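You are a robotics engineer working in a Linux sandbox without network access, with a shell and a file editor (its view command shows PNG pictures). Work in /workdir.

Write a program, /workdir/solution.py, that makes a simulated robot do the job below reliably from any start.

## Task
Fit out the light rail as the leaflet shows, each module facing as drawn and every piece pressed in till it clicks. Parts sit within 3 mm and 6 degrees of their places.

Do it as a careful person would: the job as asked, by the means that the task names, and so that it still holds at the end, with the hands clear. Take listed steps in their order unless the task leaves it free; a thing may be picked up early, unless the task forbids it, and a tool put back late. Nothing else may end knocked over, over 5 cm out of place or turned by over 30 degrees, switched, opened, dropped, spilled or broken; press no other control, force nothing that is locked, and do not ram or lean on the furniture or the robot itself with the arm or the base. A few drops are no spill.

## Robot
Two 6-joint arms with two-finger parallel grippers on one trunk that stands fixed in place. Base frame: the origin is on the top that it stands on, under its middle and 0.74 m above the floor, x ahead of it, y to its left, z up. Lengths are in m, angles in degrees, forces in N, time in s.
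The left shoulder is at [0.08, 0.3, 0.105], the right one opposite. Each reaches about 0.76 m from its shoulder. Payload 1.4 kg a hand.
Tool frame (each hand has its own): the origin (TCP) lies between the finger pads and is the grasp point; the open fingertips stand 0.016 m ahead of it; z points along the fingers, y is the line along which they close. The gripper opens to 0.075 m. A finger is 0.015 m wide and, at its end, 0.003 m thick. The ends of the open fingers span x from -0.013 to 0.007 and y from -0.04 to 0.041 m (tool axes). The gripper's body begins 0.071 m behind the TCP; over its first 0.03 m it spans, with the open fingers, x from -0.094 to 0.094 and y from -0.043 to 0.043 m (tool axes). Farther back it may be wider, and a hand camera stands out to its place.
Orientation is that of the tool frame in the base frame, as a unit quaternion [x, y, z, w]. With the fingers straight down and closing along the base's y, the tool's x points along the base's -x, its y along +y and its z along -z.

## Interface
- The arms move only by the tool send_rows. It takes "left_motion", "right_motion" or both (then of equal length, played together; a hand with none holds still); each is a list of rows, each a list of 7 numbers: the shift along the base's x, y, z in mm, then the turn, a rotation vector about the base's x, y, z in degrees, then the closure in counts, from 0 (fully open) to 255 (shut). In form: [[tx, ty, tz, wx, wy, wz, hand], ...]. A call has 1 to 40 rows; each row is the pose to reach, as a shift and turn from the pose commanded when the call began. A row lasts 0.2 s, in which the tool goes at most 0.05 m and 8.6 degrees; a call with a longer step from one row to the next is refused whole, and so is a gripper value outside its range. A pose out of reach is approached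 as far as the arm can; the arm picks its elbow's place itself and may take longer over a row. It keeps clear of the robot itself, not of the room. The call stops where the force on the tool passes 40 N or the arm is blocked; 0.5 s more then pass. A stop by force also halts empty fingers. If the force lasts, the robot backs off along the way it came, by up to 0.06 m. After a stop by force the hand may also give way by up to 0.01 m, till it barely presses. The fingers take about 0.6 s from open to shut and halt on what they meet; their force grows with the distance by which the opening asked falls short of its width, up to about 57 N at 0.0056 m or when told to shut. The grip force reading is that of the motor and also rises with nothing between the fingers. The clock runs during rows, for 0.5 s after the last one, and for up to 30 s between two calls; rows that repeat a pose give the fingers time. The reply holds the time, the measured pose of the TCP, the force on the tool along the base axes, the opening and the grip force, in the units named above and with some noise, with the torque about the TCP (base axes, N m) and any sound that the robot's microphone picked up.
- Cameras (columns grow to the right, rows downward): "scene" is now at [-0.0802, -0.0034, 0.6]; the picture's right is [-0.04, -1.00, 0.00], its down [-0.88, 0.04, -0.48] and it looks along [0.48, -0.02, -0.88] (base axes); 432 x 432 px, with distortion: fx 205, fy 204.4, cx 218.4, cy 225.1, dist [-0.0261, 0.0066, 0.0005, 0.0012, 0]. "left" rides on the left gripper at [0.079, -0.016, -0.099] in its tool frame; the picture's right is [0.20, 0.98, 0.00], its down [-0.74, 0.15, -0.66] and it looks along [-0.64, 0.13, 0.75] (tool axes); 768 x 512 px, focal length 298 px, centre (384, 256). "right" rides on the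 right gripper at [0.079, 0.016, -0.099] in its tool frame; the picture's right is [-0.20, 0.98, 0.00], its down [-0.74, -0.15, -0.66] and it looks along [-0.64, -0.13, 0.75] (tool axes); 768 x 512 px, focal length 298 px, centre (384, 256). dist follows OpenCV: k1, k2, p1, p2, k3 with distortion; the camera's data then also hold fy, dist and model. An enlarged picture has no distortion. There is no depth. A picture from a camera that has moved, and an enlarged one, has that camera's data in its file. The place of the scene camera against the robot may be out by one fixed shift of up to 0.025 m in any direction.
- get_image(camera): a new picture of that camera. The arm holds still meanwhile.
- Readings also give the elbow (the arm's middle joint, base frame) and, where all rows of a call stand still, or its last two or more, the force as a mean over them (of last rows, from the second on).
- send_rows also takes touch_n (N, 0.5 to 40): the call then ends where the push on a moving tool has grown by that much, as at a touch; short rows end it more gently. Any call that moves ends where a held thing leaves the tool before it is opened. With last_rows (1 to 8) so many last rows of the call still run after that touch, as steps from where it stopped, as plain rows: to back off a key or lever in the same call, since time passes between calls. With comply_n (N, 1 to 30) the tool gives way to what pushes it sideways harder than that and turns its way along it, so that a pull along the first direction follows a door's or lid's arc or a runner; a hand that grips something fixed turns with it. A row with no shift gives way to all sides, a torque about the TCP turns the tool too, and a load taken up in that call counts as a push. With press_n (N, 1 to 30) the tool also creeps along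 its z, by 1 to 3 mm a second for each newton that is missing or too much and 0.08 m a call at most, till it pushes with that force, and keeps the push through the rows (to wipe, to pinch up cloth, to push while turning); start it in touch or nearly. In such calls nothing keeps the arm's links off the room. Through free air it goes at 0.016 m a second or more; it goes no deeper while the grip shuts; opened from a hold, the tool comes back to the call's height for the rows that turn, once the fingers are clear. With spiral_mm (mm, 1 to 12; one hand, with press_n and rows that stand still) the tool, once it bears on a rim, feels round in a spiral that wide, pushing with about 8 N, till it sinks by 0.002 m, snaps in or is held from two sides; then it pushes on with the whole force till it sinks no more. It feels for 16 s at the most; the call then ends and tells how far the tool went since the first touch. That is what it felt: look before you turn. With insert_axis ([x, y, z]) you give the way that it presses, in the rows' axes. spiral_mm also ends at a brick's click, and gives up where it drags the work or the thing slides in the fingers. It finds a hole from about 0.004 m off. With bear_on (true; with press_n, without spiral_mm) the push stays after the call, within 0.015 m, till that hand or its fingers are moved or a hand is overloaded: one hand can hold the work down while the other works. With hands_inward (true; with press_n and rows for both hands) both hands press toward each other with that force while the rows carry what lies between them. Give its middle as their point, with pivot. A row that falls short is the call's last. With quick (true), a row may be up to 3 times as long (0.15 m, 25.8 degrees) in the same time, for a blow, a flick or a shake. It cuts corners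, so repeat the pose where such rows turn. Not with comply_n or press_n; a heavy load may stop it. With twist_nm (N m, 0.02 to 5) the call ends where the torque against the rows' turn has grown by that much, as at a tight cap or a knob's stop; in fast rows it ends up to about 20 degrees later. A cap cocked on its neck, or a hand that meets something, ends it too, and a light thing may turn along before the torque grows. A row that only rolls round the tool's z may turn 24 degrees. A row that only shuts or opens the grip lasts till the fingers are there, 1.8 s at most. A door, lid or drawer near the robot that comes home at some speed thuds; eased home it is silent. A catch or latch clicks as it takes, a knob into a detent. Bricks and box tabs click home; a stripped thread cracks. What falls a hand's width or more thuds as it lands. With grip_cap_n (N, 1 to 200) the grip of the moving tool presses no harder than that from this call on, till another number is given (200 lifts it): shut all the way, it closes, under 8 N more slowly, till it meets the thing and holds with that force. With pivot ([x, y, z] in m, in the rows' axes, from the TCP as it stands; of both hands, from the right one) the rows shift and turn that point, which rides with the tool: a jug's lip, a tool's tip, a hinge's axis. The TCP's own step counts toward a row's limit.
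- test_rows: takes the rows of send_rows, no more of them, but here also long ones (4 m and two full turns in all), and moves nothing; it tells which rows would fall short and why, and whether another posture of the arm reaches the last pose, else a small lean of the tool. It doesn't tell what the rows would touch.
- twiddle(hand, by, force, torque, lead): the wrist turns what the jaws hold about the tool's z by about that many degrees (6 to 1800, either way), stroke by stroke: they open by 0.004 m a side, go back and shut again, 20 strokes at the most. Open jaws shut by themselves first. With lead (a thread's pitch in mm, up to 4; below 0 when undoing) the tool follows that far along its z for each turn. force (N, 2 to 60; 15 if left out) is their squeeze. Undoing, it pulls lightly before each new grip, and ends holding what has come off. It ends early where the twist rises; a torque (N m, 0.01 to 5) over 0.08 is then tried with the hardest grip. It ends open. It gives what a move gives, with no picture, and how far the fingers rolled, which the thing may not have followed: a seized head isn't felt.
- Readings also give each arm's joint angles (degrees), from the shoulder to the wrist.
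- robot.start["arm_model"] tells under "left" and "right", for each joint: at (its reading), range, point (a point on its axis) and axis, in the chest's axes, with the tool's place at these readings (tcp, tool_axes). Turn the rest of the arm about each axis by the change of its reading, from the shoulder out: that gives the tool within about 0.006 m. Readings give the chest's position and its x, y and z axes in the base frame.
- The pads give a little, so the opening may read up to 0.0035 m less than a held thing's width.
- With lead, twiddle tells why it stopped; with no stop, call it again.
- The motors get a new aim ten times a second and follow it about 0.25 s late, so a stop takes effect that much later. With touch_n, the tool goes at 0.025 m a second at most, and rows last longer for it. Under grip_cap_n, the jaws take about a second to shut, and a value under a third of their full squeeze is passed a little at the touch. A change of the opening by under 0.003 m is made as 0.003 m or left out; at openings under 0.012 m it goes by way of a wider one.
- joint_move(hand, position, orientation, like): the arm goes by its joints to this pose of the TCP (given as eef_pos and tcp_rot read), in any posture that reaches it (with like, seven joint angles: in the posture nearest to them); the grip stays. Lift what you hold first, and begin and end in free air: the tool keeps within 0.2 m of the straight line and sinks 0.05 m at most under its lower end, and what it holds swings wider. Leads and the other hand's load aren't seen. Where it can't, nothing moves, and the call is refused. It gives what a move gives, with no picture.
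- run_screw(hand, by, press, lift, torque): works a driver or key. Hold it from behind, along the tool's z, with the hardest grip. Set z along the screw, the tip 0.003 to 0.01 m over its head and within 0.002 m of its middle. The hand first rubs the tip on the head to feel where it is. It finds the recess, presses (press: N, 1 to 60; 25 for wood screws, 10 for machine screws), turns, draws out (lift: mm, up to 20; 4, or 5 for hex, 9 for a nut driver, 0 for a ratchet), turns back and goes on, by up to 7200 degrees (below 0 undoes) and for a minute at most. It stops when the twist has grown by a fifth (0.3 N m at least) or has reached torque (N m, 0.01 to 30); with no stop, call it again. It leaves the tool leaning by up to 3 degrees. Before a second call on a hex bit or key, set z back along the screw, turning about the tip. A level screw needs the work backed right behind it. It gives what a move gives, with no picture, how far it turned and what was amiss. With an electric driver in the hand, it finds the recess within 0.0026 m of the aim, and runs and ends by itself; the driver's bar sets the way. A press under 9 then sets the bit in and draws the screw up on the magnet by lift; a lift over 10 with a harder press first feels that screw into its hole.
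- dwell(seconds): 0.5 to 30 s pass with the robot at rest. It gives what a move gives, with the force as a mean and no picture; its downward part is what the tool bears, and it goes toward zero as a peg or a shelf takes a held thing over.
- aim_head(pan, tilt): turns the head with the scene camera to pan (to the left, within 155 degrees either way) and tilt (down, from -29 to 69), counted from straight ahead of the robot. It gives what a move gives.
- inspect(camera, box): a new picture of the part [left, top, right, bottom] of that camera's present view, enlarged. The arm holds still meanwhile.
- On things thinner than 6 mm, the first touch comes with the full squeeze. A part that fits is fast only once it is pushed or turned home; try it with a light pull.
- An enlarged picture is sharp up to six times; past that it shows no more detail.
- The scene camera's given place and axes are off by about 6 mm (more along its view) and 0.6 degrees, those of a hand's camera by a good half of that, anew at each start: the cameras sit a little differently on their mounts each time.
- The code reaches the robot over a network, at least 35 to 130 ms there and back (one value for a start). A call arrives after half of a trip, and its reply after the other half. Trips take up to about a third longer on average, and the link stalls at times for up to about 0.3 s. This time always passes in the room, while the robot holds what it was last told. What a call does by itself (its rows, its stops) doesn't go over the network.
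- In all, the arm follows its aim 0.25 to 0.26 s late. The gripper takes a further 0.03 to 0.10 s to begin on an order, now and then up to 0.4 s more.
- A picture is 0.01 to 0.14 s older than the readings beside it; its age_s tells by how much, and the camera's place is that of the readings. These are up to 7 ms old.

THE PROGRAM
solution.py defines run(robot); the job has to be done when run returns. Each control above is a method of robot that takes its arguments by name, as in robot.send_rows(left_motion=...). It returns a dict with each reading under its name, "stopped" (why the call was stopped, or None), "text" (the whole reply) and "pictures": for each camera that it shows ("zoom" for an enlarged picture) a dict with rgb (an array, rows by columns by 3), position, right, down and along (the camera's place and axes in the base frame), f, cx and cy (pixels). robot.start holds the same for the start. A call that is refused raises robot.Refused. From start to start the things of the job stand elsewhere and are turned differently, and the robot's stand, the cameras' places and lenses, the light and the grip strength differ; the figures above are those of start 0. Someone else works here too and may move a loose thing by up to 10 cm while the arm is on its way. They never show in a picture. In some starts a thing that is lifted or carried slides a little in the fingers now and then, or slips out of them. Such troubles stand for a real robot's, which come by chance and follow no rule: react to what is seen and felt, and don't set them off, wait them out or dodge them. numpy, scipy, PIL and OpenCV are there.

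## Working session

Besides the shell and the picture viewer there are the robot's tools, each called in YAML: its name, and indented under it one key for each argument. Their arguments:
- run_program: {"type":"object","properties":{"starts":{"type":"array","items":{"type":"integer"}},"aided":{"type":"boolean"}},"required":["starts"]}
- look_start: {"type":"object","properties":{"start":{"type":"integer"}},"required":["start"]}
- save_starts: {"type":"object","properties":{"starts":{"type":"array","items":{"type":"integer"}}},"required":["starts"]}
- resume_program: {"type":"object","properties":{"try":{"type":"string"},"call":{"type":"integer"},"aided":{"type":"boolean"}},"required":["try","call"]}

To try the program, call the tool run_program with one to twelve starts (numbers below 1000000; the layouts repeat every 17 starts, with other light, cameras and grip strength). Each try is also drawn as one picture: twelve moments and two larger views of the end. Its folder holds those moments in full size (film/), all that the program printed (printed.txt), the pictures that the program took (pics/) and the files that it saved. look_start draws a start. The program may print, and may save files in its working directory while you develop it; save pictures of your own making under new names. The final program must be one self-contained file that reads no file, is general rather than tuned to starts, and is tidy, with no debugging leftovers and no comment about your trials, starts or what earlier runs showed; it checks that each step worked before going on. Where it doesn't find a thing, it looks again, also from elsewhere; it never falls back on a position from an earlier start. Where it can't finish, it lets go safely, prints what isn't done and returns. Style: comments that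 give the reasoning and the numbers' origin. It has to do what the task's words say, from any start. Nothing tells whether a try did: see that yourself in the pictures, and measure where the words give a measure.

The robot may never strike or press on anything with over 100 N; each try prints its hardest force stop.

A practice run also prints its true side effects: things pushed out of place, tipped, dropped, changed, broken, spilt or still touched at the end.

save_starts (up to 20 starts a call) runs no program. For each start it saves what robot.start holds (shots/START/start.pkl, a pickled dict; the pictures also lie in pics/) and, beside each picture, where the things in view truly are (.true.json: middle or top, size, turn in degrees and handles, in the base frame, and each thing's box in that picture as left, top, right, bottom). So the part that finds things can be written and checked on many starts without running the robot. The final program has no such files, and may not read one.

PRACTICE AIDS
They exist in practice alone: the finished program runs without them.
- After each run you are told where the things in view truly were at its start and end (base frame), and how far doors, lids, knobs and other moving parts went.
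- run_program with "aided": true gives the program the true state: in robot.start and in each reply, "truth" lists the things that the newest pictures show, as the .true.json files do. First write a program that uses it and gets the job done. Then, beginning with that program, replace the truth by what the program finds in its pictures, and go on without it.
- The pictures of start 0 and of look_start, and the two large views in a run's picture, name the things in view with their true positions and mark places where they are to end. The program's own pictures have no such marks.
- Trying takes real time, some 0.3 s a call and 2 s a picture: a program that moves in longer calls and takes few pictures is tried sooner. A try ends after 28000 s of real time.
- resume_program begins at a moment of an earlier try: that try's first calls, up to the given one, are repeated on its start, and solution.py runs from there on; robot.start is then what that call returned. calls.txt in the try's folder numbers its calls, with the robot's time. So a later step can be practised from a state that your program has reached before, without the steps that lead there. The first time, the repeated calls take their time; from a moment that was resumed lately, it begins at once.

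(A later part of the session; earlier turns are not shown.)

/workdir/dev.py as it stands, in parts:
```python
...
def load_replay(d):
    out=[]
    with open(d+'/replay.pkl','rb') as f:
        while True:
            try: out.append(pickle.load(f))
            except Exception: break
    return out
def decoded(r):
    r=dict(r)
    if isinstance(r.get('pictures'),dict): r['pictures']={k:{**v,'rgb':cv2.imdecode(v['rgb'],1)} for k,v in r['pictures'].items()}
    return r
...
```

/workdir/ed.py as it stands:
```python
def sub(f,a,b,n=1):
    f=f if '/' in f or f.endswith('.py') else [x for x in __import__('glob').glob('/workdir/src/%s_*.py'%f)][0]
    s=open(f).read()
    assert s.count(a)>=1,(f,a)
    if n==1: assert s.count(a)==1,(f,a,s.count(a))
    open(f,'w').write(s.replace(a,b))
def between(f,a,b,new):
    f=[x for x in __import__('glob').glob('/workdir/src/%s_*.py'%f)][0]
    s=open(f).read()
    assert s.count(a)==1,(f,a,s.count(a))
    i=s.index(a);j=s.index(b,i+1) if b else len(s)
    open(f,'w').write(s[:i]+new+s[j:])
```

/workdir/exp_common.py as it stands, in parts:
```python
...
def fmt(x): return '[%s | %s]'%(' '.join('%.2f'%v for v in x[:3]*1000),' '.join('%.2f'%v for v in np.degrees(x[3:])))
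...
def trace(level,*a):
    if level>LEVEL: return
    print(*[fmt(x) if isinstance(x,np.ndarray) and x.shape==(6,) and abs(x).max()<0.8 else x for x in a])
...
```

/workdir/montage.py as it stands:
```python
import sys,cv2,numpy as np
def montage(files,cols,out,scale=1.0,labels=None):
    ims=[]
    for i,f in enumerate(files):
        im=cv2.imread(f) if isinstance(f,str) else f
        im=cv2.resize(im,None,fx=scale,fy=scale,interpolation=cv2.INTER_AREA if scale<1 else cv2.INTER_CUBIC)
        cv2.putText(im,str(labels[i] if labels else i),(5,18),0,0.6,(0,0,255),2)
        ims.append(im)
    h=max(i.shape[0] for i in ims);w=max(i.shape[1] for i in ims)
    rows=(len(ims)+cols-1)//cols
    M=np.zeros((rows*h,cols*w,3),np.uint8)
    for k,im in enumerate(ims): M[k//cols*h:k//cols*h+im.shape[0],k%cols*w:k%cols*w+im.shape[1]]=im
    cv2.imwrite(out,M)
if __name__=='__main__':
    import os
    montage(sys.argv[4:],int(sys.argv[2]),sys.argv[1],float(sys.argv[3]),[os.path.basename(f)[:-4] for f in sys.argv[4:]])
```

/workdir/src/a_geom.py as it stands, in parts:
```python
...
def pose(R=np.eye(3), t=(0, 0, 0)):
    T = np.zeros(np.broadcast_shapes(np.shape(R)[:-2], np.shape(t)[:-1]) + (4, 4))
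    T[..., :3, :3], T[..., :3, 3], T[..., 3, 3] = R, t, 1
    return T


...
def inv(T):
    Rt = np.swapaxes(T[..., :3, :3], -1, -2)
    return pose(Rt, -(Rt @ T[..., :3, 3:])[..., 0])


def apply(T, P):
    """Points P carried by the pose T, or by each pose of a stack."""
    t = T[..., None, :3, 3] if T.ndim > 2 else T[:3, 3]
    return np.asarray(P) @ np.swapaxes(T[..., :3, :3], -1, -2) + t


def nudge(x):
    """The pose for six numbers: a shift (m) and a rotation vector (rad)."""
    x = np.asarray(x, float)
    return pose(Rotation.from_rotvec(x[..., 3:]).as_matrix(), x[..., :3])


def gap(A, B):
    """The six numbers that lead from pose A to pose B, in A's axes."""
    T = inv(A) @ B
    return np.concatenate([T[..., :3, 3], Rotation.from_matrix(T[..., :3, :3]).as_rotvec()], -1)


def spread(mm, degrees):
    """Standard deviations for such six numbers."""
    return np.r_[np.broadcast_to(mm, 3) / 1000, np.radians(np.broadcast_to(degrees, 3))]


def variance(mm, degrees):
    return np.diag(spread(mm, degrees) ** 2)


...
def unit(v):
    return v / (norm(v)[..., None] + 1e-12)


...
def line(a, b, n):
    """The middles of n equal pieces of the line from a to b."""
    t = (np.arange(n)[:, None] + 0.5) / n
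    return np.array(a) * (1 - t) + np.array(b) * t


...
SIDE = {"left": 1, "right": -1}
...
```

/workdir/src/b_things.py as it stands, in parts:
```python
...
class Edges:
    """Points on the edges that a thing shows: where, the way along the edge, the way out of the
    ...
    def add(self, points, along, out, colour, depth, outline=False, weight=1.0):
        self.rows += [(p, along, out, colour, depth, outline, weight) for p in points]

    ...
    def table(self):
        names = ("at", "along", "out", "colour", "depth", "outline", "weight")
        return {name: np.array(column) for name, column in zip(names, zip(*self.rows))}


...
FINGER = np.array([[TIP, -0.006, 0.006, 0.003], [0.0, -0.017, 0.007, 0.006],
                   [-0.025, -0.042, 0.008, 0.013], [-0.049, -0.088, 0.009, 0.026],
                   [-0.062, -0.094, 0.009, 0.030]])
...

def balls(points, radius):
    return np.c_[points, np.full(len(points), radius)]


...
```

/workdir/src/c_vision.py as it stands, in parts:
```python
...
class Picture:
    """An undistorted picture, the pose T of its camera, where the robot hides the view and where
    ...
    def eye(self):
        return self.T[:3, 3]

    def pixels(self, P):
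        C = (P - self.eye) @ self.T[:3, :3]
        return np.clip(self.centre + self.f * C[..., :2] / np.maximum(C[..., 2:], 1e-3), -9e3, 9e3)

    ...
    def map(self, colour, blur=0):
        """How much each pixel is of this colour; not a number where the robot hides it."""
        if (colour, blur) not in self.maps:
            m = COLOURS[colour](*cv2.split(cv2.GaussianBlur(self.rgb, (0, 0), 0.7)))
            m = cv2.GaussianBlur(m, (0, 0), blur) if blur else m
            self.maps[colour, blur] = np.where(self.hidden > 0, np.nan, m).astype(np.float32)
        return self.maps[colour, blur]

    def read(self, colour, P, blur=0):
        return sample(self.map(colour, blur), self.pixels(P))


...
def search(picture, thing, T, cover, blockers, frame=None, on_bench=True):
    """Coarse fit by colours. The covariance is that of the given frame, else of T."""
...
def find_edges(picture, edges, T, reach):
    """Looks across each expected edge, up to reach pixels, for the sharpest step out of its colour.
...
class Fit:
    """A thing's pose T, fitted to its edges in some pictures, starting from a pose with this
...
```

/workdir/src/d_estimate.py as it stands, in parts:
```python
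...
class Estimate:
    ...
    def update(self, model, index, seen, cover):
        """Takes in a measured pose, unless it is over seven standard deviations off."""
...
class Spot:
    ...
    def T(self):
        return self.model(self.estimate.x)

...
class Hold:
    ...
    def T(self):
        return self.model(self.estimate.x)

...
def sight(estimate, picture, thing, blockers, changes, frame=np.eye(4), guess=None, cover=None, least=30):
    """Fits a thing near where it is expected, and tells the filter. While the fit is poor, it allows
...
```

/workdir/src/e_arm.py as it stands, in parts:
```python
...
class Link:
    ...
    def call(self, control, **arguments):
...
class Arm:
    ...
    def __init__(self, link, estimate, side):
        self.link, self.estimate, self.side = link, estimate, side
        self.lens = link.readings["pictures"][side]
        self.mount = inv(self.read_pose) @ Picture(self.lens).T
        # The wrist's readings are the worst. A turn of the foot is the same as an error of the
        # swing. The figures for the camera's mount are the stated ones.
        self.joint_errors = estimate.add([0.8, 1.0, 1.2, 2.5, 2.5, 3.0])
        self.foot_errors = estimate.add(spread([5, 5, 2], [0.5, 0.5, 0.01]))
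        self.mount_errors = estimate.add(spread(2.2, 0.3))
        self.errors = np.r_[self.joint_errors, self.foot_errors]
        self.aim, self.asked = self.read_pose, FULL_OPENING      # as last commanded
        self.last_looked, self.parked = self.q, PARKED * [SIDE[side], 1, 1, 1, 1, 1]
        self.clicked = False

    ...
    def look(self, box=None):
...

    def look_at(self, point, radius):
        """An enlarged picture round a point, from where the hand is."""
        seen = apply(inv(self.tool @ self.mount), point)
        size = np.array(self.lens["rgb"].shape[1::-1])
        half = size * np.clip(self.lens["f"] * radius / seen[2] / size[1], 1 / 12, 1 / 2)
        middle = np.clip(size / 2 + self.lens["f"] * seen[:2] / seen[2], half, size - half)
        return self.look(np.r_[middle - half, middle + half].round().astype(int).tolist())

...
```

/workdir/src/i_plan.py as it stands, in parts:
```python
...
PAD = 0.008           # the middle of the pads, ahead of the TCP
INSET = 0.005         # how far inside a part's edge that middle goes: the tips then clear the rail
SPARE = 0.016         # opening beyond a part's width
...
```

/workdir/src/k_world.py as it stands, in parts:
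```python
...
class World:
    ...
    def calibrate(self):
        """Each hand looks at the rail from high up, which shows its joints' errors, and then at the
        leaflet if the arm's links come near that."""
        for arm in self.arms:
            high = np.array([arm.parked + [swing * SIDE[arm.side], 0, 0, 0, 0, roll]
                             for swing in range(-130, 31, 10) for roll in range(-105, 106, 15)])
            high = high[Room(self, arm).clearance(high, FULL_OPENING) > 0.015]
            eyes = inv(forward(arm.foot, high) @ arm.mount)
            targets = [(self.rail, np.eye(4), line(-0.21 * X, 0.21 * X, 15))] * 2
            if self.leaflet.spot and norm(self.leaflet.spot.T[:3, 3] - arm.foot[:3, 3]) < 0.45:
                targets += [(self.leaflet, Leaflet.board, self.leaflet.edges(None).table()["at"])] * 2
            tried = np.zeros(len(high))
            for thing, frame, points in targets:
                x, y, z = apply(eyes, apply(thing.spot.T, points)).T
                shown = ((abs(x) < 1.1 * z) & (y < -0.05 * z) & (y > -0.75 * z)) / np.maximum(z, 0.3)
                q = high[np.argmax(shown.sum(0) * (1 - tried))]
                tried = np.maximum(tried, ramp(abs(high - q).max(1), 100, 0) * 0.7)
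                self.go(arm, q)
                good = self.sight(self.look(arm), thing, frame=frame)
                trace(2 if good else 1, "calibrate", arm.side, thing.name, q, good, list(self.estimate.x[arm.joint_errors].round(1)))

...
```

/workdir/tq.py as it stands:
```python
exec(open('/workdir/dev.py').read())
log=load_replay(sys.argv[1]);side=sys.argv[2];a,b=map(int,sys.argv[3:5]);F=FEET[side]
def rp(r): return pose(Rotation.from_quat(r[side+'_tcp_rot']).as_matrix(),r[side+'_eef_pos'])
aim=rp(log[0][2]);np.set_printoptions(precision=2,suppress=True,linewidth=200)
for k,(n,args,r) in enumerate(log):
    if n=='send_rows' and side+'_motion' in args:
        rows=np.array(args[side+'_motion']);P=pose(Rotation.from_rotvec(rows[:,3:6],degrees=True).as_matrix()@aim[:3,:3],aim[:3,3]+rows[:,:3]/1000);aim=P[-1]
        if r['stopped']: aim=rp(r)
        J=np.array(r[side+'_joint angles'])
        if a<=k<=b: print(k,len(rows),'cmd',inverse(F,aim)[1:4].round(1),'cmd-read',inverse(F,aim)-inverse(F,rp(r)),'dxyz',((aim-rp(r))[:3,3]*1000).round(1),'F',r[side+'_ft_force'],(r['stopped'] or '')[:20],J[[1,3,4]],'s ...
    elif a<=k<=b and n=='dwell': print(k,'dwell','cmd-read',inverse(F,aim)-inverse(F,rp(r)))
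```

```bash
cd /workdir && export OMP_NUM_THREADS=1 OPENBLAS_NUM_THREADS=1; grep -v "^sight" runs/026_start36/log.txt | cut -c1-120 | sed -n 82,215p | grep -v "^miss.* 3[0-9]\.[0-9][0-9] |" | grep -v "^take\|^grip"; cat > tt.py <<'E'
exec(open('/workdir/dev.py').read())
log=load_replay(sys.argv[1]);a,b=map(int,sys.argv[3:5])
for k,(n,args,r) in enumerate(log):
    if a<=k<=b and 'truth' in r and 'pictures' in r and r['pictures']:
        print(k,[(t['centre'],t.get('yaw'),t.get('size')) for t in r['truth'] if sys.argv[2] in t['name']])
E
python tt.py runs/026_start36 green 170 202
```

```text
HELD True 1.4 [236.1  -55.18  20.  ] 5
miss [0.08 0.88 11.26 | -0.15 -0.04 0.20]
miss [-0.37 -0.10 8.68 | -0.11 0.08 -0.15]
miss [-0.14 0.00 5.30 | -0.01 -0.07 -0.13]
press 12 False [-0.5, 0.2, 12.3] [0.24 -0.52 2.20 | -0.08 0.01 -0.13]
['heard: snap']
press 16 True [0.1, -0.7, 15.9] [0.14 -0.46 -0.72 | -0.25 0.01 0.02]
seat True [-0.11 -0.03 0.28 | -0.49 0.00 0.02]
== green module True call 241 clock 374 real 234
PLAN red module left True 1.2 tilt 10 10 elbow [101.  64.]
HELD True 1.0 [ 236.52 -117.29   20.  ] 10
miss [-0.19 0.45 10.15 | -0.48 0.59 0.03]
miss [-0.73 0.06 5.04 | -0.35 0.19 0.24]
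press 12 False [-1.8, 1.8, 10.3] [-1.23 0.74 2.03 | -0.43 0.11 0.23]
press 16 False [0.2, -1.6, 15.8] [-1.08 0.50 1.04 | -0.27 -0.05 0.25]
['heard: snap']
press 20 True [-0.5, -0.1, 17.4] [-0.87 0.14 -3.98 | -0.51 0.19 0.22]
seat True [0.22 0.22 -1.35 | 0.10 0.17 0.26]
== red module True call 274 clock 418 real 262
PLAN white module right True 1.4 tilt -5 -5 elbow [ 90. 126.]
HELD True 1.2 [ 236.78 -179.26   20.  ] -5
miss [-1.40 0.73 12.00 | -0.25 -0.22 0.25]
miss [-0.01 -0.44 11.88 | 0.27 0.41 0.02]
miss [0.64 -0.03 5.83 | 0.04 0.05 0.00]
['heard: snap']
press 12 True [1.3, 0.1, 15.5] [0.20 -0.81 0.44 | -0.03 0.13 -0.16]
seat True [-0.33 -0.07 -0.62 | -0.53 0.25 -0.07]
== white module True call 305 clock 466 real 291
PLAN yellow module left False 3.0 tilt 10 10 elbow [148. 116.]
HELD False 2.8 [130. -50.  13.] 10
put 0.3030189931764668 [-1.18 -0.17 0.30 | 0.00 0.00 0.00]
PLAN yellow module right True 0.8 tilt 0 0 elbow [123. 136.]
HELD True 0.8 [ 236.87 -241.31   20.  ] 0
miss [0.49 -0.59 9.88 | -0.48 -0.43 -0.64]
miss [-0.53 0.63 11.83 | 0.00 -0.05 -0.01]
miss [0.12 -0.07 4.68 | 0.16 0.08 -0.03]
press 12 False [0.2, -1.7, 13.3] [-0.16 -0.36 2.98 | 0.16 0.08 -0.03]
['heard: snap']
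press 16 True [1.8, -0.4, 14.5] [-0.50 -0.68 -0.53 | 0.07 -0.00 0.04]
seat True [0.92 -0.57 1.42 | 0.02 -1.50 -0.16]
== yellow module True call 356 clock 542 real 334
PLAN purple module left False 2.8 tilt -5 -5 elbow [124. 111.]
HELD False 2.8 [130.  10.  13.] -5
put 0.9110896646552167 [0.44 1.53 0.91 | 0.00 0.00 0.00]
PLAN purple module right True 0.8 tilt 0 0 elbow [103. 139.]
HELD True 0.7 [ 237.3 -303.2   20. ] 0
miss [0.49 -0.93 10.49 | -0.14 0.15 -0.25]
miss [0.90 0.17 11.87 | 0.39 -0.22 0.06]
miss [-0.01 1.28 12.13 | 0.09 -0.07 -0.16]
miss [0.52 0.19 10.81 | 0.23 0.00 0.06]
miss [-0.51 0.33 4.62 | -0.04 0.09 0.35]
press 12 False [1.9, -1.1, 13.5] [0.32 0.03 3.02 | -0.37 -0.06 0.18]
press 16 False [0.2, -1.8, 16.2] [0.22 -0.02 2.62 | -0.21 -0.06 0.18]
press 20 False [0.0, -1.2, 19.7] [0.72 -0.66 1.51 | -0.37 -0.06 0.02]
['heard: snap']
press 24 True [0.2, -1.2, 20.3] [1.25 -1.11 -2.57 | -0.21 -0.23 -0.06]
seat True [0.41 0.24 -1.35 | 0.91 -0.21 0.47]
== purple module True call 410 clock 627 real 380
ribs 7.88 0.46 0.5 0.7 0.17
PLAN first end cap right False 4.8 tilt -35 47 elbow [114. 131.]
HELD False 3.2 [  10.  -710.    15.5] 51
put 2.7311719562939234 [-0.98 -4.06 2.28 | 0.00 0.00 0.00]
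PLAN first end cap right True 0.2 tilt 10 10 elbow [78. 88.]
HELD True 0.4 [235.67  50.82  22.5 ] 10
hold [-0.37 0.02 -4.43 | -0.02 1.71 0.01]
hold [0.31 -0.08 4.96 | 0.03 2.76 0.01]
miss [0.03 0.23 17.46 | 0.07 2.68 -0.19]
hold [-4.39 -0.00 -3.91 | -0.01 7.40 -0.01]
miss [-1.90 -0.47 1.33 | -0.59 7.76 -0.21]
  @call 454
first end cap: it didn't enter its slot
HELD True 1.5 [235.85  50.79  22.5 ] -2
hold [3.19 -0.00 3.19 | -0.01 -10.85 0.07]
hold [0.65 -0.08 0.81 | -0.01 -0.25 -0.14]
miss [2.24 0.86 11.05 | -0.14 -0.28 -0.10]
  unseen first end cap 464
  @call 464
first end cap: it isn't seen in the fingers
HELD True 3.1 [235.86  50.79  22.5 ] 10
miss [-2.40 -1.21 8.80 | -0.05 -1.98 0.54]
miss [0.97 1.06 11.23 | 0.28 0.48 -0.42]
miss [-1.15 0.72 14.98 | 0.14 0.70 -0.17]
miss [-1.16 0.74 12.46 | 0.11 0.23 -0.12]
miss [1.59 -1.48 9.26 | -0.37 -0.36 0.19]
miss [-0.66 -0.28 9.38 | -0.11 0.13 -0.35]
miss [0.29 -0.50 4.61 | -0.00 0.20 -0.18]
press 12 False [1.4, 0.1, 13.9] [0.53 -0.81 3.41 | -0.07 0.12 -0.01]
press 16 False [2.2, 0.1, 16.9] [1.10 -1.00 2.30 | -0.08 -0.04 -0.01]
['heard: snap']
press 20 True [1.5, 1.6, 20.4] [2.02 -1.40 -2.00 | -0.24 -0.52 0.16]
  unseen first end cap 491
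seat False [0.00 0.00 0.00 | 0.00 0.00 -0.00]
== first end cap True call 491 clock 740 real 460
ribs 20.48 1.06 0.7 0.7 0.19
PLAN second end cap right False 5.3 tilt -30 44 elbow [135. 148.]
hold [-1.40 0.05 0.22 | -0.32 -1.02 -0.00]
HELD False 4.0 [  10.   -530.     17.51] 44
171 [([0.234, -0.058, 0.061], -90.0, [0.058, 0.04, 0.032])]
173 [([0.234, -0.057, 0.037], -90.0, [0.058, 0.04, 0.032])]
175 [([0.235, -0.057, 0.031], -90.0, [0.058, 0.04, 0.032])]
184 [([0.235, -0.057, 0.026], -90.0, [0.058, 0.04, 0.032])]
187 [([0.234, -0.058, 0.075], -90.0, [0.058, 0.04, 0.032])]
189 [([0.234, -0.059, 0.061], -90.0, [0.058, 0.04, 0.032])]
191 [([0.234, -0.058, 0.035], -90.0, [0.058, 0.04, 0.032])]
193 [([0.235, -0.057, 0.031], -90.0, [0.058, 0.04, 0.032])]
202 [([0.235, -0.057, 0.026], -90.0, [0.058, 0.04, 0.032])]
```

```bash
cd /workdir && export OMP_NUM_THREADS=1 OPENBLAS_NUM_THREADS=1; cat > tt.py <<'E'
exec(open('/workdir/dev.py').read())
log=load_replay(sys.argv[1]);a,b=map(int,sys.argv[3:5]);last=None
for k,(n,args,r) in enumerate(log):
    if a<=k<=b and 'truth' in r and 'pictures' in r and r['pictures']:
        v=[(t['centre'],t.get('yaw')) for t in r['truth'] if sys.argv[2] in t['name']]
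        if v and v!=last: print(k,v);last=v
E
python tt.py runs/026_start36 green 230 600; python tt.py runs/026_start36 feed 100 600 | tail -12; python - <<'E'
exec(open('/workdir/dev.py').read())
log=load_replay('runs/026_start36')
for k in (176,177,238,239,240): print(k,log[k][0],log[k][2].get('text','')[-420:].replace('\n',' | '))
print([t for t in log[241][2]['truth'] if 'green' in t['name']])
E
```

```text
231 [([0.236, -0.057, 0.036], -90.0)]
233 [([0.235, -0.056, 0.034], -90.0)]
235 [([0.235, -0.056, 0.031], -90.0)]
241 [([0.235, -0.057, 0.026], -90.0)]
105 [([0.235, 0.005, 0.027], -90.0)]
114 [([0.235, 0.005, 0.023], -90.0)]
118 [([0.129, 0.011, 0.061], 180.0)]
124 [([0.127, 0.01, 0.013], 179.0)]
136 [([0.129, 0.011, 0.062], 180.0)]
138 [([0.232, 0.006, 0.069], -90.0)]
140 [([0.235, 0.005, 0.054], -90.0)]
142 [([0.235, 0.005, 0.031], -90.0)]
144 [([0.234, 0.004, 0.032], -90.0)]
146 [([0.234, 0.005, 0.033], -90.0)]
148 [([0.235, 0.006, 0.026], -90.0)]
155 [([0.235, 0.005, 0.022], -90.0)]
176 send_rows ce: [0.0, -1.4, 11.3] | right_wrist_torque: [-0.04, 0.15, -0.06] | right_gripper_width: 0.039 | right_grasp_force: 56.0 | right_joint angles: [58.2, 16.9, 0.0, 105.9, 57.4, 89.7, -28.8] | right_elbow: [0.1111, -0.2179, 0.358] | right joints allow a turn about the tool's z of: [150.0, -90.0] | chest position: [0.0002, 0.0001, 0.105] | chest axes: [[1.0, 0.0, 0.0001], [0.0, 1.0, 0.0], [-0.0001, 0.0, 1.0]] | head pan, tilt: [-47.2, 28.9]
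177 send_rows force: [0.1, 0.4, 16.8] | right_wrist_torque: [-0.06, 0.16, 0.0] | right_gripper_width: 0.039 | right_grasp_force: 56.3 | right_joint angles: [58.2, 17.0, 0.0, 105.9, 57.4, 89.7, -28.8] | right_elbow: [0.1111, -0.217, 0.3578] | right joints allow a turn about the tool's z of: [150.0, -90.0] | chest position: [0.0002, 0.0001, 0.105] | chest axes: [[1.0, 0.0, 0.0001], [0.0, 1.0, 0.0], [-0.0001, 0.0, 1.0]] | head pan, tilt: [-47.2, 28.9]
238 send_rows  | right_ft_force: [0.2, 0.6, -0.1] | right_wrist_torque: [-0.02, 0.05, -0.01] | right_gripper_width: 0.056 | right_grasp_force: 0.1 | right_joint angles: [-49.1, -8.6, 0.0, 66.9, 86.3, 91.9, 4.3] | right_elbow: [0.0472, -0.285, 0.366] | left joints allow a turn about the tool's z of: [90.0, -140.0] | chest position: [0.0002, 0.0001, 0.105] | chest axes: [[1.0, 0.0, 0.0], [0.0, 1.0, 0.0], [0.0, 0.0, 1.0]] | head pan, tilt: [-47.2, 28.9]
239 send_rows ht_mean force: [0.21, -0.21, -0.69] | right_wrist_torque: [0.01, 0.0, -0.01] | right_gripper_width: 0.056 | right_grasp_force: 0.0 | right_joint angles: [-49.1, -8.6, 0.0, 66.9, 86.3, 91.9, 4.3] | right_elbow: [0.0472, -0.285, 0.366] | left joints allow a turn about the tool's z of: [90.0, -140.0] | chest position: [0.0002, 0.0001, 0.105] | chest axes: [[1.0, 0.0, 0.0], [0.0, 1.0, 0.0], [0.0, 0.0, 1.0]] | head pan, tilt: [-47.2, 28.9]
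240 send_rows ight_ft_force: [-0.1, -0.5, -0.6] | right_wrist_torque: [-0.02, 0.02, -0.01] | right_gripper_width: 0.056 | right_grasp_force: 0.1 | right_joint angles: [-49.1, -8.6, 0.0, 66.9, 86.3, 91.9, 4.3] | right_elbow: [0.0472, -0.285, 0.366] | left joints allow a turn about the tool's z of: [90.0, -140.0] | chest position: [0.0002, 0.0001, 0.105] | chest axes: [[1.0, 0.0, 0.0], [0.0, 1.0, 0.0], [0.0, 0.0, 1.0]] | head pan, tilt: [-47.2, 28.9]
[{'name': 'green light module', 'centre': [0.235, -0.057, 0.026], 'size': [0.058, 0.04, 0.032], 'yaw': -90.0, 'tilt': 0, 'foot_top_z': [0.009, 0.042]}]
```

```bash
cd /workdir && export OMP_NUM_THREADS=1 OPENBLAS_NUM_THREADS=1; L=0 S=0.6 C=2 python rp.py runs/026_start36 155 a2 184,241 200 40 520 380 2>&1 | tail -1;  cp v/a2.png v/a2b.png
```

```text
diverged call 242 send_rows
```

View /workdir/v/a2b.png

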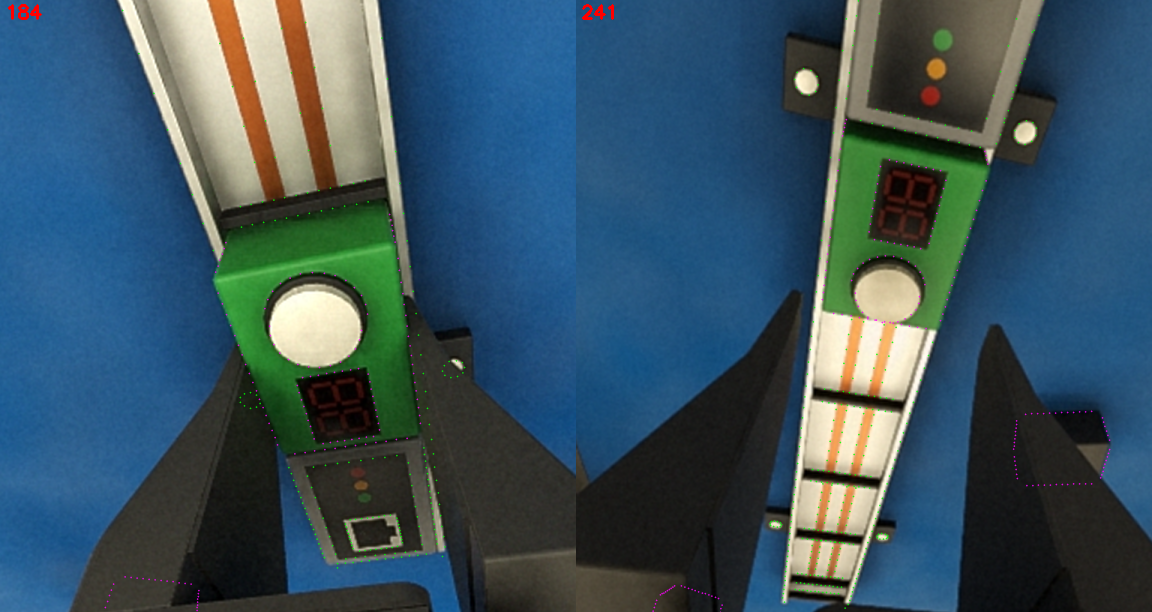

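```bash
cd /workdir && export OMP_NUM_THREADS=1 OPENBLAS_NUM_THREADS=1; cat > tips.py <<'E'
exec(open('/workdir/dev.py').read())
fs=[]
for d in sys.argv[1:]:
    log=load_replay(d);st=decoded(log[0][2])
    for side in SIDE:
        p=Picture(st['pictures'][side]);T=pose(Rotation.from_quat(st[side+'_tcp_rot']).as_matrix(),st[side+'_eef_pos'])
        for s in (-1,1):
            k=6;c=p.pixels(apply(T,[0,s*.039,.010])).round().astype(int)
            im=cv2.resize(st['pictures'][side]['rgb'][c[1]-25:c[1]+25,c[0]-22:c[0]+22,::-1],None,fx=k,fy=k,interpolation=cv2.INTER_CUBIC)
            im=(255*(im/255.)**0.6).astype(np.uint8)
            for z,lo,hi,th in FINGER[:2]:
                for u in p.pixels(apply(T,[(x,s*(.0375+y),z) for x in (lo,hi) for y in (0,th)])): cv2.circle(im,tuple(((u-c+[22,25]+.5)*k).astype(int).tolist()),3,(0,0,255) if z else (0,255,255),-1)
            cv2.imwrite('/tmp/%s%s%d.png'%(d[-2:],side[0],s),im);fs.append('/tmp/%s%s%d.png'%(d[-2:],side[0],s))
os.system('python montage.py v/tips1.png 8 0.55 '+' '.join(fs))
E
python tips.py runs/026_start3{4,6,7,9}; grep -h "^seat" runs/026_start3{4,7,9}/log.txt
```

```text
seat True [-0.09 0.06 -0.40 | -0.11 0.64 -0.20]
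seat True [-0.52 -0.15 -1.64 | -0.35 0.52 -0.20]
seat True [0.50 -0.10 -0.84 | 0.05 0.10 -0.06]
seat True [0.79 -0.11 -1.19 | -0.30 -0.12 0.09]
seat True [0.06 -0.09 0.06 | 0.49 0.25 0.42]
seat True [0.64 -0.03 -0.64 | -0.80 -0.37 -0.19]
seat True [-0.69 -0.14 -0.21 | -0.08 0.34 0.40]
seat True [0.14 0.17 -0.29 | 0.09 0.20 -0.01]
seat True [-0.90 0.01 -0.79 | 0.19 0.13 0.07]
seat True [-0.15 0.38 0.34 | 0.50 -0.10 0.25]
seat True [0.93 0.28 1.01 | 0.10 -0.63 0.22]
seat True [-0.72 0.00 -0.61 | 0.29 0.00 -0.11]
seat True [0.04 -0.05 0.20 | -0.14 0.35 0.03]
seat True [-0.52 -0.32 -0.12 | -0.52 0.58 0.11]
seat True [0.24 -0.26 -0.69 | -1.56 -2.38 -1.15]
seat True [0.07 0.08 0.53 | 1.21 0.10 -0.12]
```

View /workdir/v/tips1.png

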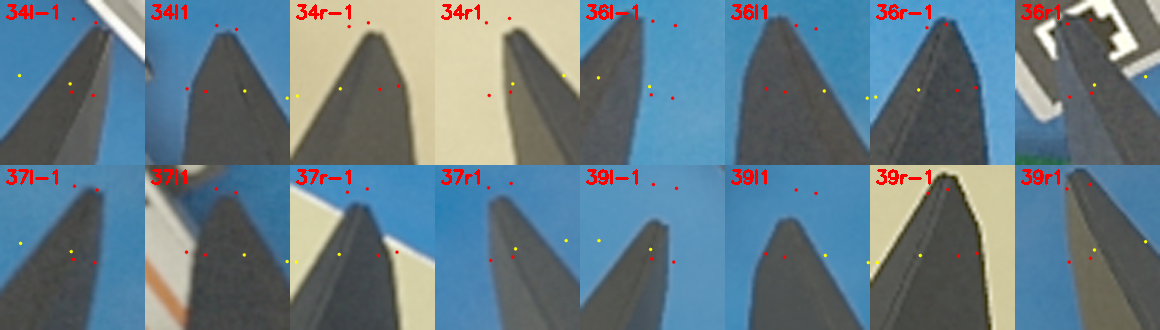

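```bash
cd /workdir && export OMP_NUM_THREADS=1 OPENBLAS_NUM_THREADS=1; ls shots | tr '\n' ' '; cat > tipfit.py <<'E'
exec(open('/workdir/dev.py').read())
from scipy.optimize import least_squares
starts={}
for f in glob.glob('shots/*/start.pkl'): starts[int(f.split('/')[1])]=pickle.load(open(f,'rb'))
for d in glob.glob('runs/*_start*'):
    k=int(d.split('start')[1])
    if k not in starts and os.path.exists(d+'/replay.pkl'):
        try: starts[k]=decoded(pickle.load(open(d+'/replay.pkl','rb'))[2])
        except Exception as e: pass
print(len(starts))
class Tips:
    colour=None
    def __init__(s,p,w=0.075): s.p,s.w=np.array(p)/1000,w
    def edges(s,eye):
        e=Edges();p=s.p
        for sg in (-1,1):
            m=np.array([1,sg,1]);o=np.array([0,s.w/2,0])
            segs=[((p[0],p[1],0.014),(p[0]+.001,p[2],-0.010),Y,12),((p[0]-0.0015,0,p[3]),(-0.005,0,p[4]),Z,6),((p[5],0,0.012),(p[6],0,-0.004),-X,8),((p[0],0.0005,p[7]),(p[0],0.002,p[7]),Z,2)]
            for a,b,out,n in segs:
                a,b=(np.array(a)+o)*m,(np.array(b)+o)*m
                e.add(line(a,b,n),unit(b-a),out*m,'dark',0.0012)
        return e
    def screens(s,T): return []
p0=np.array([6,3,9,16,16,-9,-21,16.])
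def pics():
    for k,st in sorted(starts.items()):
        for side in SIDE:
            p=Picture(st['pictures'][side]);T=pose(Rotation.from_quat(st[side+'_tcp_rot']).as_matrix(),st[side+'_eef_pos']);p.T=inv(T)@p.T
            yield k,side,p,st[side+'_gripper_width']
PIC=list(pics());cov=variance(2.5,0.3)
for it in range(3):
    D=[]
    for k,side,p,w in PIC:
        t=Tips(p0,w);T=search(p,t,np.eye(4),cov,[],p.T,False);f=Fit([p],t,T,cov,[],T@p.T)
        e=t.edges(None).table();uv,ac,iv,fo=find_edges(p,e,f.T,2.5)
        if f.share>0.7: D.append((k,side,p,w,uv,ac,fo,gap(p.T,inv(f.T)@p.T),f.share))
    def res(z):
        r=[(z[:8]-p0)/30]
        for i,(k,side,p,w,uv,ac,fo,g,_) in enumerate(D):
            x=z[8+6*i:14+6*i];at=AT[i]+np.tensordot(z[:8]-p0,DAT,1)
            q=p.pixels(apply(p.T@inv(nudge(x*spread(2.2,.3)))@inv(p.T),at))
            r+=[((uv-q)*ac).sum(1)[fo]/0.6,x]
        return np.concatenate(r)
    AT=[Tips(p0,d[3]).edges(None).table()['at'] for d in D];DAT=np.array([Tips(p0+e).edges(None).table()['at']-Tips(p0).edges(None).table()['at'] for e in np.eye(8)])
    z0=np.r_[p0,np.concatenate([d[7]/spread(2.2,.3) for d in D])]
    r=least_squares(res,z0,loss='soft_l1',max_nfev=8);p0=r.x[:8];x=r.x[8:].reshape(-1,6)*spread(2.2,.3)
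    print(len(D),len(PIC),p0.round(1),'rms px',np.sqrt(np.median(r.fun**2))*.6*1.48,'mean',fmt(x.mean(0)),'sd',fmt(x.std(0)),'share',np.percentile([d[-1] for d in D],[10,50]))
for d,xx in zip(D,x):
    if d[0] in (34,36,37,39): print(d[:2],fmt(xx),'tip as seen',(gap(np.eye(4),d[2].T@inv(nudge(xx))@inv(d[2].T))[:3]*1000).round(1))
E
time python tipfit.py
```

```text
0 1 10 11 12 13 14 15 16 2 3 4 5 6 7 8 9 38/workdir/src/c_vision.py:174: RuntimeWarning: divide by zero encountered in scalar divide
  widest = min(cover[:3, :3].max() ** 0.5 / 2, 0.002) * picture.f / norm(frame[:3, 3] - picture.eye)
Traceback (most recent call last):
  File "/workdir/tipfit.py", line 34, in <module>
    t=Tips(p0,w);T=search(p,t,np.eye(4),cov,[],p.T,False);f=Fit([p],t,T,cov,[],T@p.T)
                   ~~~~~~^^^^^^^^^^^^^^^^^^^^^^^^^^^^^^^^
  File "/workdir/src/c_vision.py", line 181, in search
    return evolve(score, frame, cover, variance(3, np.degrees(0.003 / size))) @ rest
           ~~~~~~^^^^^^^^^^^^^^^^^^^^^^^^^^^^^^^^^^^^^^^^^^^^^^^^^^^^^^^^^^^^
  File "/workdir/src/c_vision.py", line 162, in evolve
    best = ranked(np.vstack([mean, mean + cloud(narrow, 200)]), progress)[:20]
           ~~~~~~^^^^^^^^^^^^^^^^^^^^^^^^^^^^^^^^^^^^^^^^^^^^^^^^^^^^^^^^
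  File "/workdir/src/c_vision.py", line 149, in ranked
    return x[np.argsort((x @ firmness * x).sum(1) - score(T @ nudge(x), progress))]
                                                    ~~~~~^^^^^^^^^^^^^^^^^^^^^^^^
  File "/workdir/src/c_vision.py", line 177, in score
    blur = round(widest * (1 - progress) ** 2)
OverflowError: cannot convert float infinity to integer

real	0m1.626s
user	0m0.964s
sys	0m0.491s
```

```bash
cd /workdir && export OMP_NUM_THREADS=1 OPENBLAS_NUM_THREADS=1; sed -i 's/search(p,t,np.eye(4),cov,\[\],p.T,False);f=Fit(\[p\],t,T,cov,\[\],T@p.T)/search(p,t,np.eye(4),cov,[],None,False);f=Fit([p],t,T,cov,[])/' tipfit.py; time python tipfit.py
```

```text
38
10 76 [  7.6   3.    6.6  15.7  15.3  -6.6 -19.8  15.7] rms px 0.21788706787077927 mean [-0.19 -0.12 0.14 | 0.06 0.20 0.07] sd [1.64 1.79 3.15 | 0.32 0.48 0.20] share [0.71 0.73]
75 76 [  6.    3.2   6.7  16.3  15.6  -8.6 -21.9  16.1] rms px 0.1874828863866273 mean [0.07 -0.09 0.12 | -0.01 0.02 0.04] sd [2.01 1.98 3.53 | 0.08 0.18 0.25] share [0.93 1.  ]
74 76 [  5.9   3.2   6.7  16.1  16.   -8.7 -21.9  16.2] rms px 0.1755793657754301 mean [0.10 -0.10 0.04 | -0.01 0.03 0.04] sd [1.98 1.99 3.39 | 0.08 0.18 0.25] share [0.91 0.99]
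(34, 'left') [-0.66 -0.30 -3.86 | -0.02 -0.16 -0.28] tip as seen [-2.5  1.6  2.7]
(34, 'right') [-2.32 -1.28 0.48 | 0.02 0.11 0.00] tip as seen [-1.1  1.9 -1.2]
(36, 'left') [4.00 1.17 0.74 | -0.01 -0.01 0.09] tip as seen [ 0.6 -4.2  0.2]
(36, 'right') [-0.04 1.69 -5.30 | -0.04 0.11 0.41] tip as seen [-2.  -0.7  5.2]
(37, 'left') [-0.40 -0.13 -0.73 | 0.08 -0.04 -0.48] tip as seen [-0.6  0.7  0.3]
(37, 'right') [-0.38 -1.44 0.13 | 0.15 0.15 0.26] tip as seen [-1.2 -0.2 -1.3]
(39, 'left') [1.67 -3.99 -2.60 | -0.00 -0.04 0.30] tip as seen [-4.9 -0.6 -0.7]
(39, 'right') [-0.49 2.60 -2.34 | -0.05 0.04 0.01] tip as seen [0.4 0.5 3.5]
real	0m29.676s
user	0m27.052s
sys	0m1.871s
```

```bash
cd /workdir && export OMP_NUM_THREADS=1 OPENBLAS_NUM_THREADS=1; cat > /tmp/e.py <<'E'
exec(open('/workdir/ed.py').read())
sub('b','''def balls(points, radius):''','''class Fingers:
    """The outline of the fingers' ends as the hand's camera has it, fitted to many pictures."""
    name, colour = "fingers", None

    def __init__(self, opening):
        self.opening = opening

    def edges(self, eye):
        e = Edges()
        for ends, out, n in (([(5.9, 3.2, 14), (6.9, 6.7, -10)], Y, 12),       # the back
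                             ([(5.9, 0.5, 16.2), (5.9, 2, 16.2)], Z, 2),       # the tip
                             ([(4.4, 0, 16), (-5, 0, 16)], Z, 6),              # the pad's end
                             ([(-8.7, 0, 12), (-21.9, 0, -4)], -X, 8)):        # its slanted side
            for mirror in ([1, 1, 1], [1, -1, 1]):
                a, b = (np.array(ends) / 1000 + self.opening / 2 * Y) * mirror
                e.add(line(a, b, n), unit(b - a), out * mirror, "dark", 0.0012)
        return e

    def screens(self, T):
        return []


def balls(points, radius):''')
sub('e','estimate.add(spread(2.2, 0.3))','estimate.add(spread([2, 2, 3.5], 0.3))')
sub('e','''    def look_at(self, point, radius):''','''    def sight_fingers(self):
        """Learns from the fingers in its picture how the camera sits. Tells whether they showed."""
        picture = Picture(self.link.call("get_image", camera=self.side)["pictures"][self.side])
        picture.T, fingers, cover = self.mount, Fingers(self.opening), variance(3, 0.3)
        fit = Fit([picture], fingers, search(picture, fingers, np.eye(4), cover, [], on_bench=False), 4 * cover, [])
        trace(1, "fingers", round(fit.share, 2), gap(np.eye(4), fit.T))
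        return fit.share > 0.8 and self.estimate.update(
            lambda x: inv(self.mount @ nudge(x[self.mount_errors])), self.mount_errors,
            inv(self.mount) @ fit.T, fit.cover + variance(0.4, 0.1))

    def look_at(self, point, radius):''')
sub('k','''            tried = np.zeros(len(high))
''','''            tried, mount_known = np.zeros(len(high)), False
''')
sub('k','''                good = self.sight(self.look(arm), thing, frame=frame)
''','''                mount_known = mount_known or arm.sight_fingers()
                good = self.sight(self.look(arm), thing, frame=frame)
''')
sub('i','INSET = 0.005 ','INSET = 0.004 ')
E
python /tmp/e.py; grep -v "^take\|^grip" runs/026_start34/log.txt | tail -32 | cut -c1-150; sed -n '/green module True/,$p' runs/026_start37/log.txt | head -5;  grep -B3 -A8 "stopped" runs/026_start39/log.txt | cut -c1-250; cat > fv.py <<'E'
# python fv.py out cols scale x0,y0,x1,y1 files... (crop in original pixels of 2x fail pictures)
import sys,cv2,os
out,cols,scale,c=sys.argv[1:5];fs=[]
for f in sys.argv[5:]:
    im=cv2.imread(f)
    if c!='-': x0,y0,x1,y1=[2*int(v) for v in c.split(',')];im=im[y0:y1,x0:x1]
    im=(255*(im/255.)**0.75).astype('uint8');n='/tmp/'+f.split('start')[-1].replace('/fail','').replace('.jpg','')[:14]+'.png';cv2.imwrite(n,im);fs.append(n)
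os.system('python /workdir/montage.py /workdir/v/%s.png %s %s '%(out,cols,scale)+' '.join(fs))
E
python fv.py f1 3 0.62 240,70,550,360 runs/026_start34/fail_35* runs/026_start36/fail_* runs/026_start39/fail_2[6]* runs/026_start39/fail_3*
```

```text
PLAN first end cap left False 6.6 tilt 35 -39 elbow [148. 122.]
  @call 363
first end cap: send_rows was refused: row 1 steps farther than a row can; nothing moved
PLAN first end cap left False 6.6 tilt -25 49 elbow [151. 144.]
  @call 363
first end cap: send_rows was refused: the rows must be a list of 1 to 40 entries
PLAN first end cap right False 7.4 tilt -35 47 elbow [ 83. 120.]
  @call 363
first end cap: send_rows was refused: row 1 steps farther than a row can; nothing moved
PLAN first end cap right False 7.8 tilt 50 -40 elbow [ 82. 122.]
  @call 363
first end cap: send_rows was refused: row 1 steps farther than a row can; nothing moved
PLAN first end cap left False 8.0 tilt 30 -44 elbow [148. 121.]
  @call 363
first end cap: send_rows was refused: row 1 steps farther than a row can; nothing moved
PLAN first end cap left False 8.1 tilt -30 44 elbow [151. 141.]
  @call 363
first end cap: send_rows was refused: the rows must be a list of 1 to 40 entries
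PLAN first end cap left False 8.0 tilt 0 0 elbow [147. 119.]
  @call 363
first end cap: send_rows was refused: the rows must be a list of 1 to 40 entries
PLAN first end cap left False 7.7 tilt 0 0 elbow [142. 123.]
  @call 363
first end cap: send_rows was refused: row 1 steps farther than a row can; nothing moved
PLAN first end cap left False 8.9 tilt 45 -37 elbow [149. 122.]
  @call 363
first end cap: send_rows was refused: row 1 steps farther than a row can; nothing moved
PLAN first end cap left False 8.7 tilt -10 -10 elbow [132. 129.]
  @call 364
first end cap: send_rows was refused: row 1 steps farther than a row can; nothing moved
== first end cap False call 364 clock 544 real 355
  @call 364
sight green module True 0.77 79 moved [0.16 0.27 -2.69 | 1.36 -0.06 -0.11] sig [4.32 0.73 4.32 | 0.57 8.50 0.47]
sight green module False 0.76 77 moved [-0.08 0.05 -2.88 | 0.34 0.18 0.13] sig [9.93 0.73 9.93 | 0.57 28.29 0.47]
hold [0.18 0.06 -2.68 | 0.49 0.04 -0.01]
sight green module True 0.78 80 moved [-0.08 0.07 0.12 | 0.30 0.90 -0.19] sig [0.85 0.72 0.83 | 0.50 0.75 0.43]
sight green module False 0.78 80 moved [-0.09 0.07 0.11 | 0.27 0.94 -0.18] sig [4.32 0.72 4.32 | 0.50 8.51 0.44]
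```

View /workdir/v/f1.png

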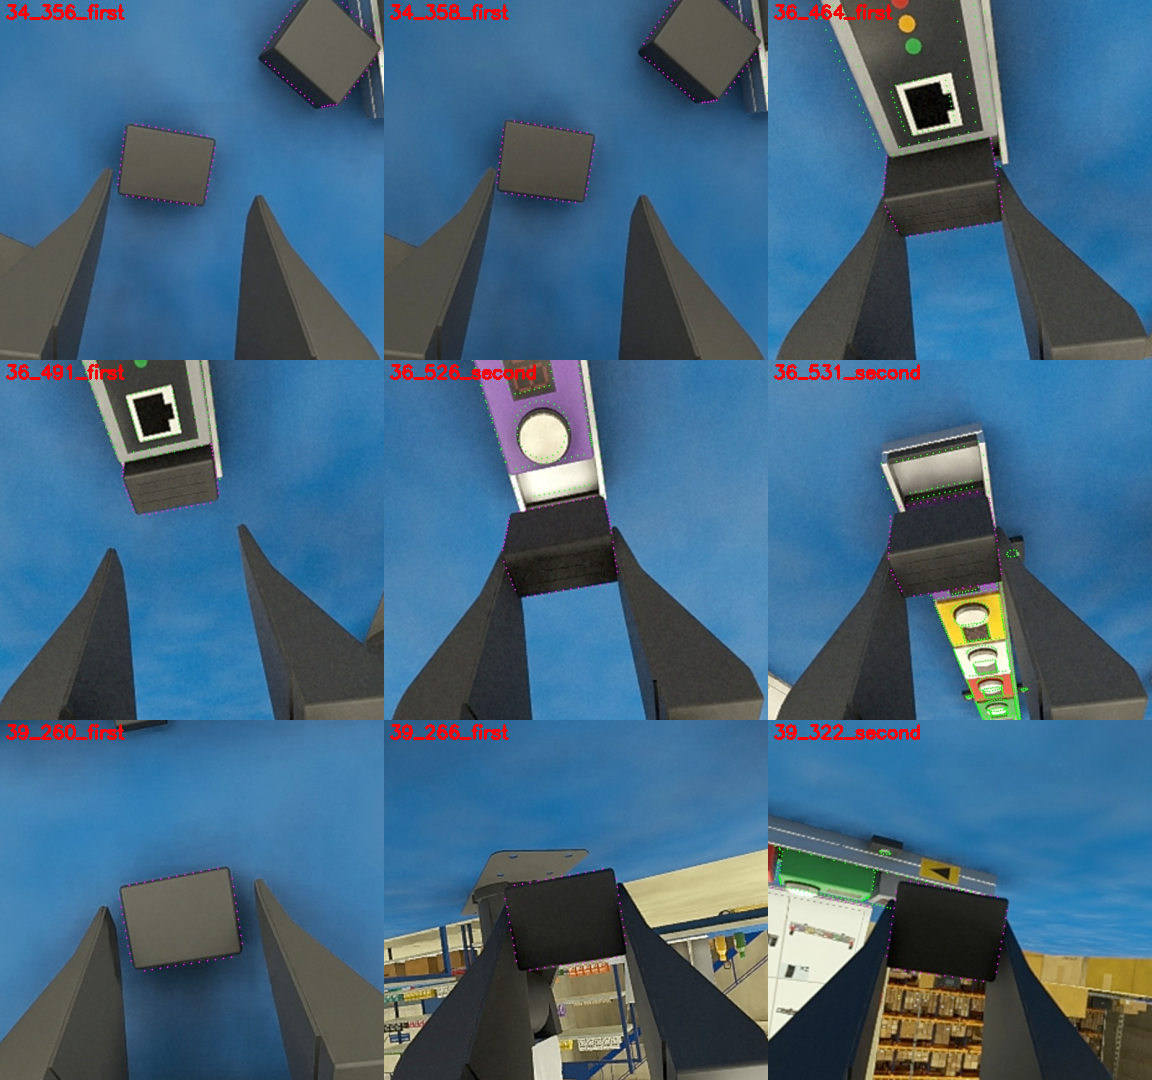

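```bash
cd /workdir && export OMP_NUM_THREADS=1 OPENBLAS_NUM_THREADS=1; sed -n '/purple module True/,$p' runs/026_start34/log.txt | head -24 | cut -c1-150; python tq.py runs/026_start34 left 345 366 | cut -c1-190; echo; grep -B4 -A3 "stopped" runs/026_start39/log.txt | cut -c1-250;  grep -c . runs/026_start39/log.txt; grep "@call" runs/026_start39/log.txt; grep -o "stopped in[^|]*" runs/026_start39/calls.txt
```

```text
== purple module True call 337 clock 491 real 314
ribs 7.01 0.37 0.6 0.8 0.18
PLAN first end cap left False 5.1 tilt -30 44 elbow [151. 141.]
sight first end cap True 0.72 39 moved [0.46 -1.45 0.68 | -1.04 0.29 0.34] sig [1.96 3.16 2.76 | 1.68 0.68 0.80]
take [-7.22  1.25 33.27]
take [-7.32 -0.58 32.23]
take [-7.87 -4.21 31.4 ]
take [-8.29 -6.47 31.02]
sight first end cap False 0.74 28 moved [-0.03 -0.01 0.32 | 0.04 -0.00 -0.17] sig [1.02 1.01 0.97 | 0.55 0.60 0.64]
sight first end cap False 0.74 28 moved [-0.02 0.02 0.32 | -0.17 0.13 -0.42] sig [1.02 8.54 8.54 | 11.33 0.60 0.64]
  unseen first end cap 356
take [-8.91 -8.73 31.23]
sight first end cap False 0.68 26 moved [-0.50 -0.02 -0.16 | 0.33 -0.02 0.05] sig [1.10 1.22 1.15 | 0.58 0.62 0.66]
sight first end cap False 0.71 27 moved [-0.70 -0.05 -0.23 | 0.23 0.02 -0.19] sig [1.10 8.57 8.56 | 11.33 0.62 0.66]
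  unseen first end cap 358
take [ -8.89 -10.88  30.7 ]
  @call 358
first end cap: the fingers don't get round it
PLAN first end cap left False 5.2 tilt 40 -34 elbow [149. 123.]
  @call 363
first end cap: send_rows was refused: row 1 steps farther than a row can; nothing moved
PLAN first end cap right False 5.8 tilt -35 47 elbow [ 83. 120.]
  @call 363
first end cap: send_rows was refused: row 1 steps farther than a row can; nothing moved
345 5 cmd [-15.4 146.8  63.8] cmd-read [ 0.9   1.71  2.22 -3.96  1.2  -1.55] dxyz [  4.8  -0.6 -11.2] F [-1.1, 0.8, 0.8]  [-17.1 144.5  67.7] True
347 6 cmd [-12.1 151.7  54.4] cmd-read [  2.44   5.18   7.1  -13.22   2.09  -3.37] dxyz [ 10.2   1.1 -38.1] F [-0.9, -0.1, 1.3]  [-17.3 144.6  67.6] True
349 5 cmd [-11.4 152.1  53.4] cmd-read [  2.54   5.74   7.54 -13.58   2.46  -2.41] dxyz [ 11.1   4.  -39.6] F [-0.2, 0.3, 1.0]  [-17.2 144.6  67. ] True
351 5 cmd [-10.7 152.5  52.3] cmd-read [  2.69   6.56   7.93 -13.89   2.72  -1.81] dxyz [ 12.1   7.1 -41.5] F [-0.9, 0.3, 0.7]  [-17.2 144.6  66.1] True
353 5 cmd [-10.1 153.   51.2] cmd-read [  3.06   7.3    8.47 -14.45   2.96  -1.26] dxyz [ 13.4  10.5 -44. ] F [0.1, 0.0, 0.8]  [-17.4 144.6  65.7] True
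355 5 cmd [ -9.4 153.5  50.2] cmd-read [  3.49   8.55   8.8  -15.03   3.12  -1.11] dxyz [ 14.8  13.  -46.9] F [-0.2, 0.5, 0.7]  [-17.9 144.6  65.2] True
357 5 cmd [ -8.7 153.9  49.2] cmd-read [  3.49   9.35   9.28 -15.5    3.48  -0.53] dxyz [ 15.6  15.9 -49. ] F [-0.7, 1.3, 0.2]  [-17.9 144.6  64.7] True
359 6 cmd [-16.1 148.6  58.5] cmd-read [  3.01   4.58   9.95 -12.2    2.63  -0.94] dxyz [ 13.9  14.4 -45.6] F [-0.2, 0.1, -1.3]  [-20.7 138.7  70.7] False
360 6 cmd [-23.6 132.8  78.6] cmd-read [ 3.06 -0.7  12.3  -8.66  2.38 -0.73] dxyz [ 14.5  16.2 -45.7] F [-0.1, 0.4, -1.0]  [-22.9 120.5  87.3] False
361 24 cmd [-21.8 125.3  76.6] cmd-read [ 13.24   1.02   4.77 -10.74   4.33 113.95] dxyz [-22.6   3.1 -51.7] F [0.2, -0.1, -1.5]  [-22.9 120.5  87.3] True
362 13 cmd [-26.3 143.4  70.1] cmd-read [  7.59 -10.64  10.4   -0.76   3.7  121.97] dxyz [-20.6   5.1 -53.3] F [-0.9, -1.4, 0.7]  [-15.6 133.   70.9] False

197
  @call 170Traceback (most recent call last):
  File "/workdir/tq.py", line 8, in <module>
    if r['stopped']: aim=rp(r)
       ~^^^^^^^^^^^
KeyError: 'stopped'
```

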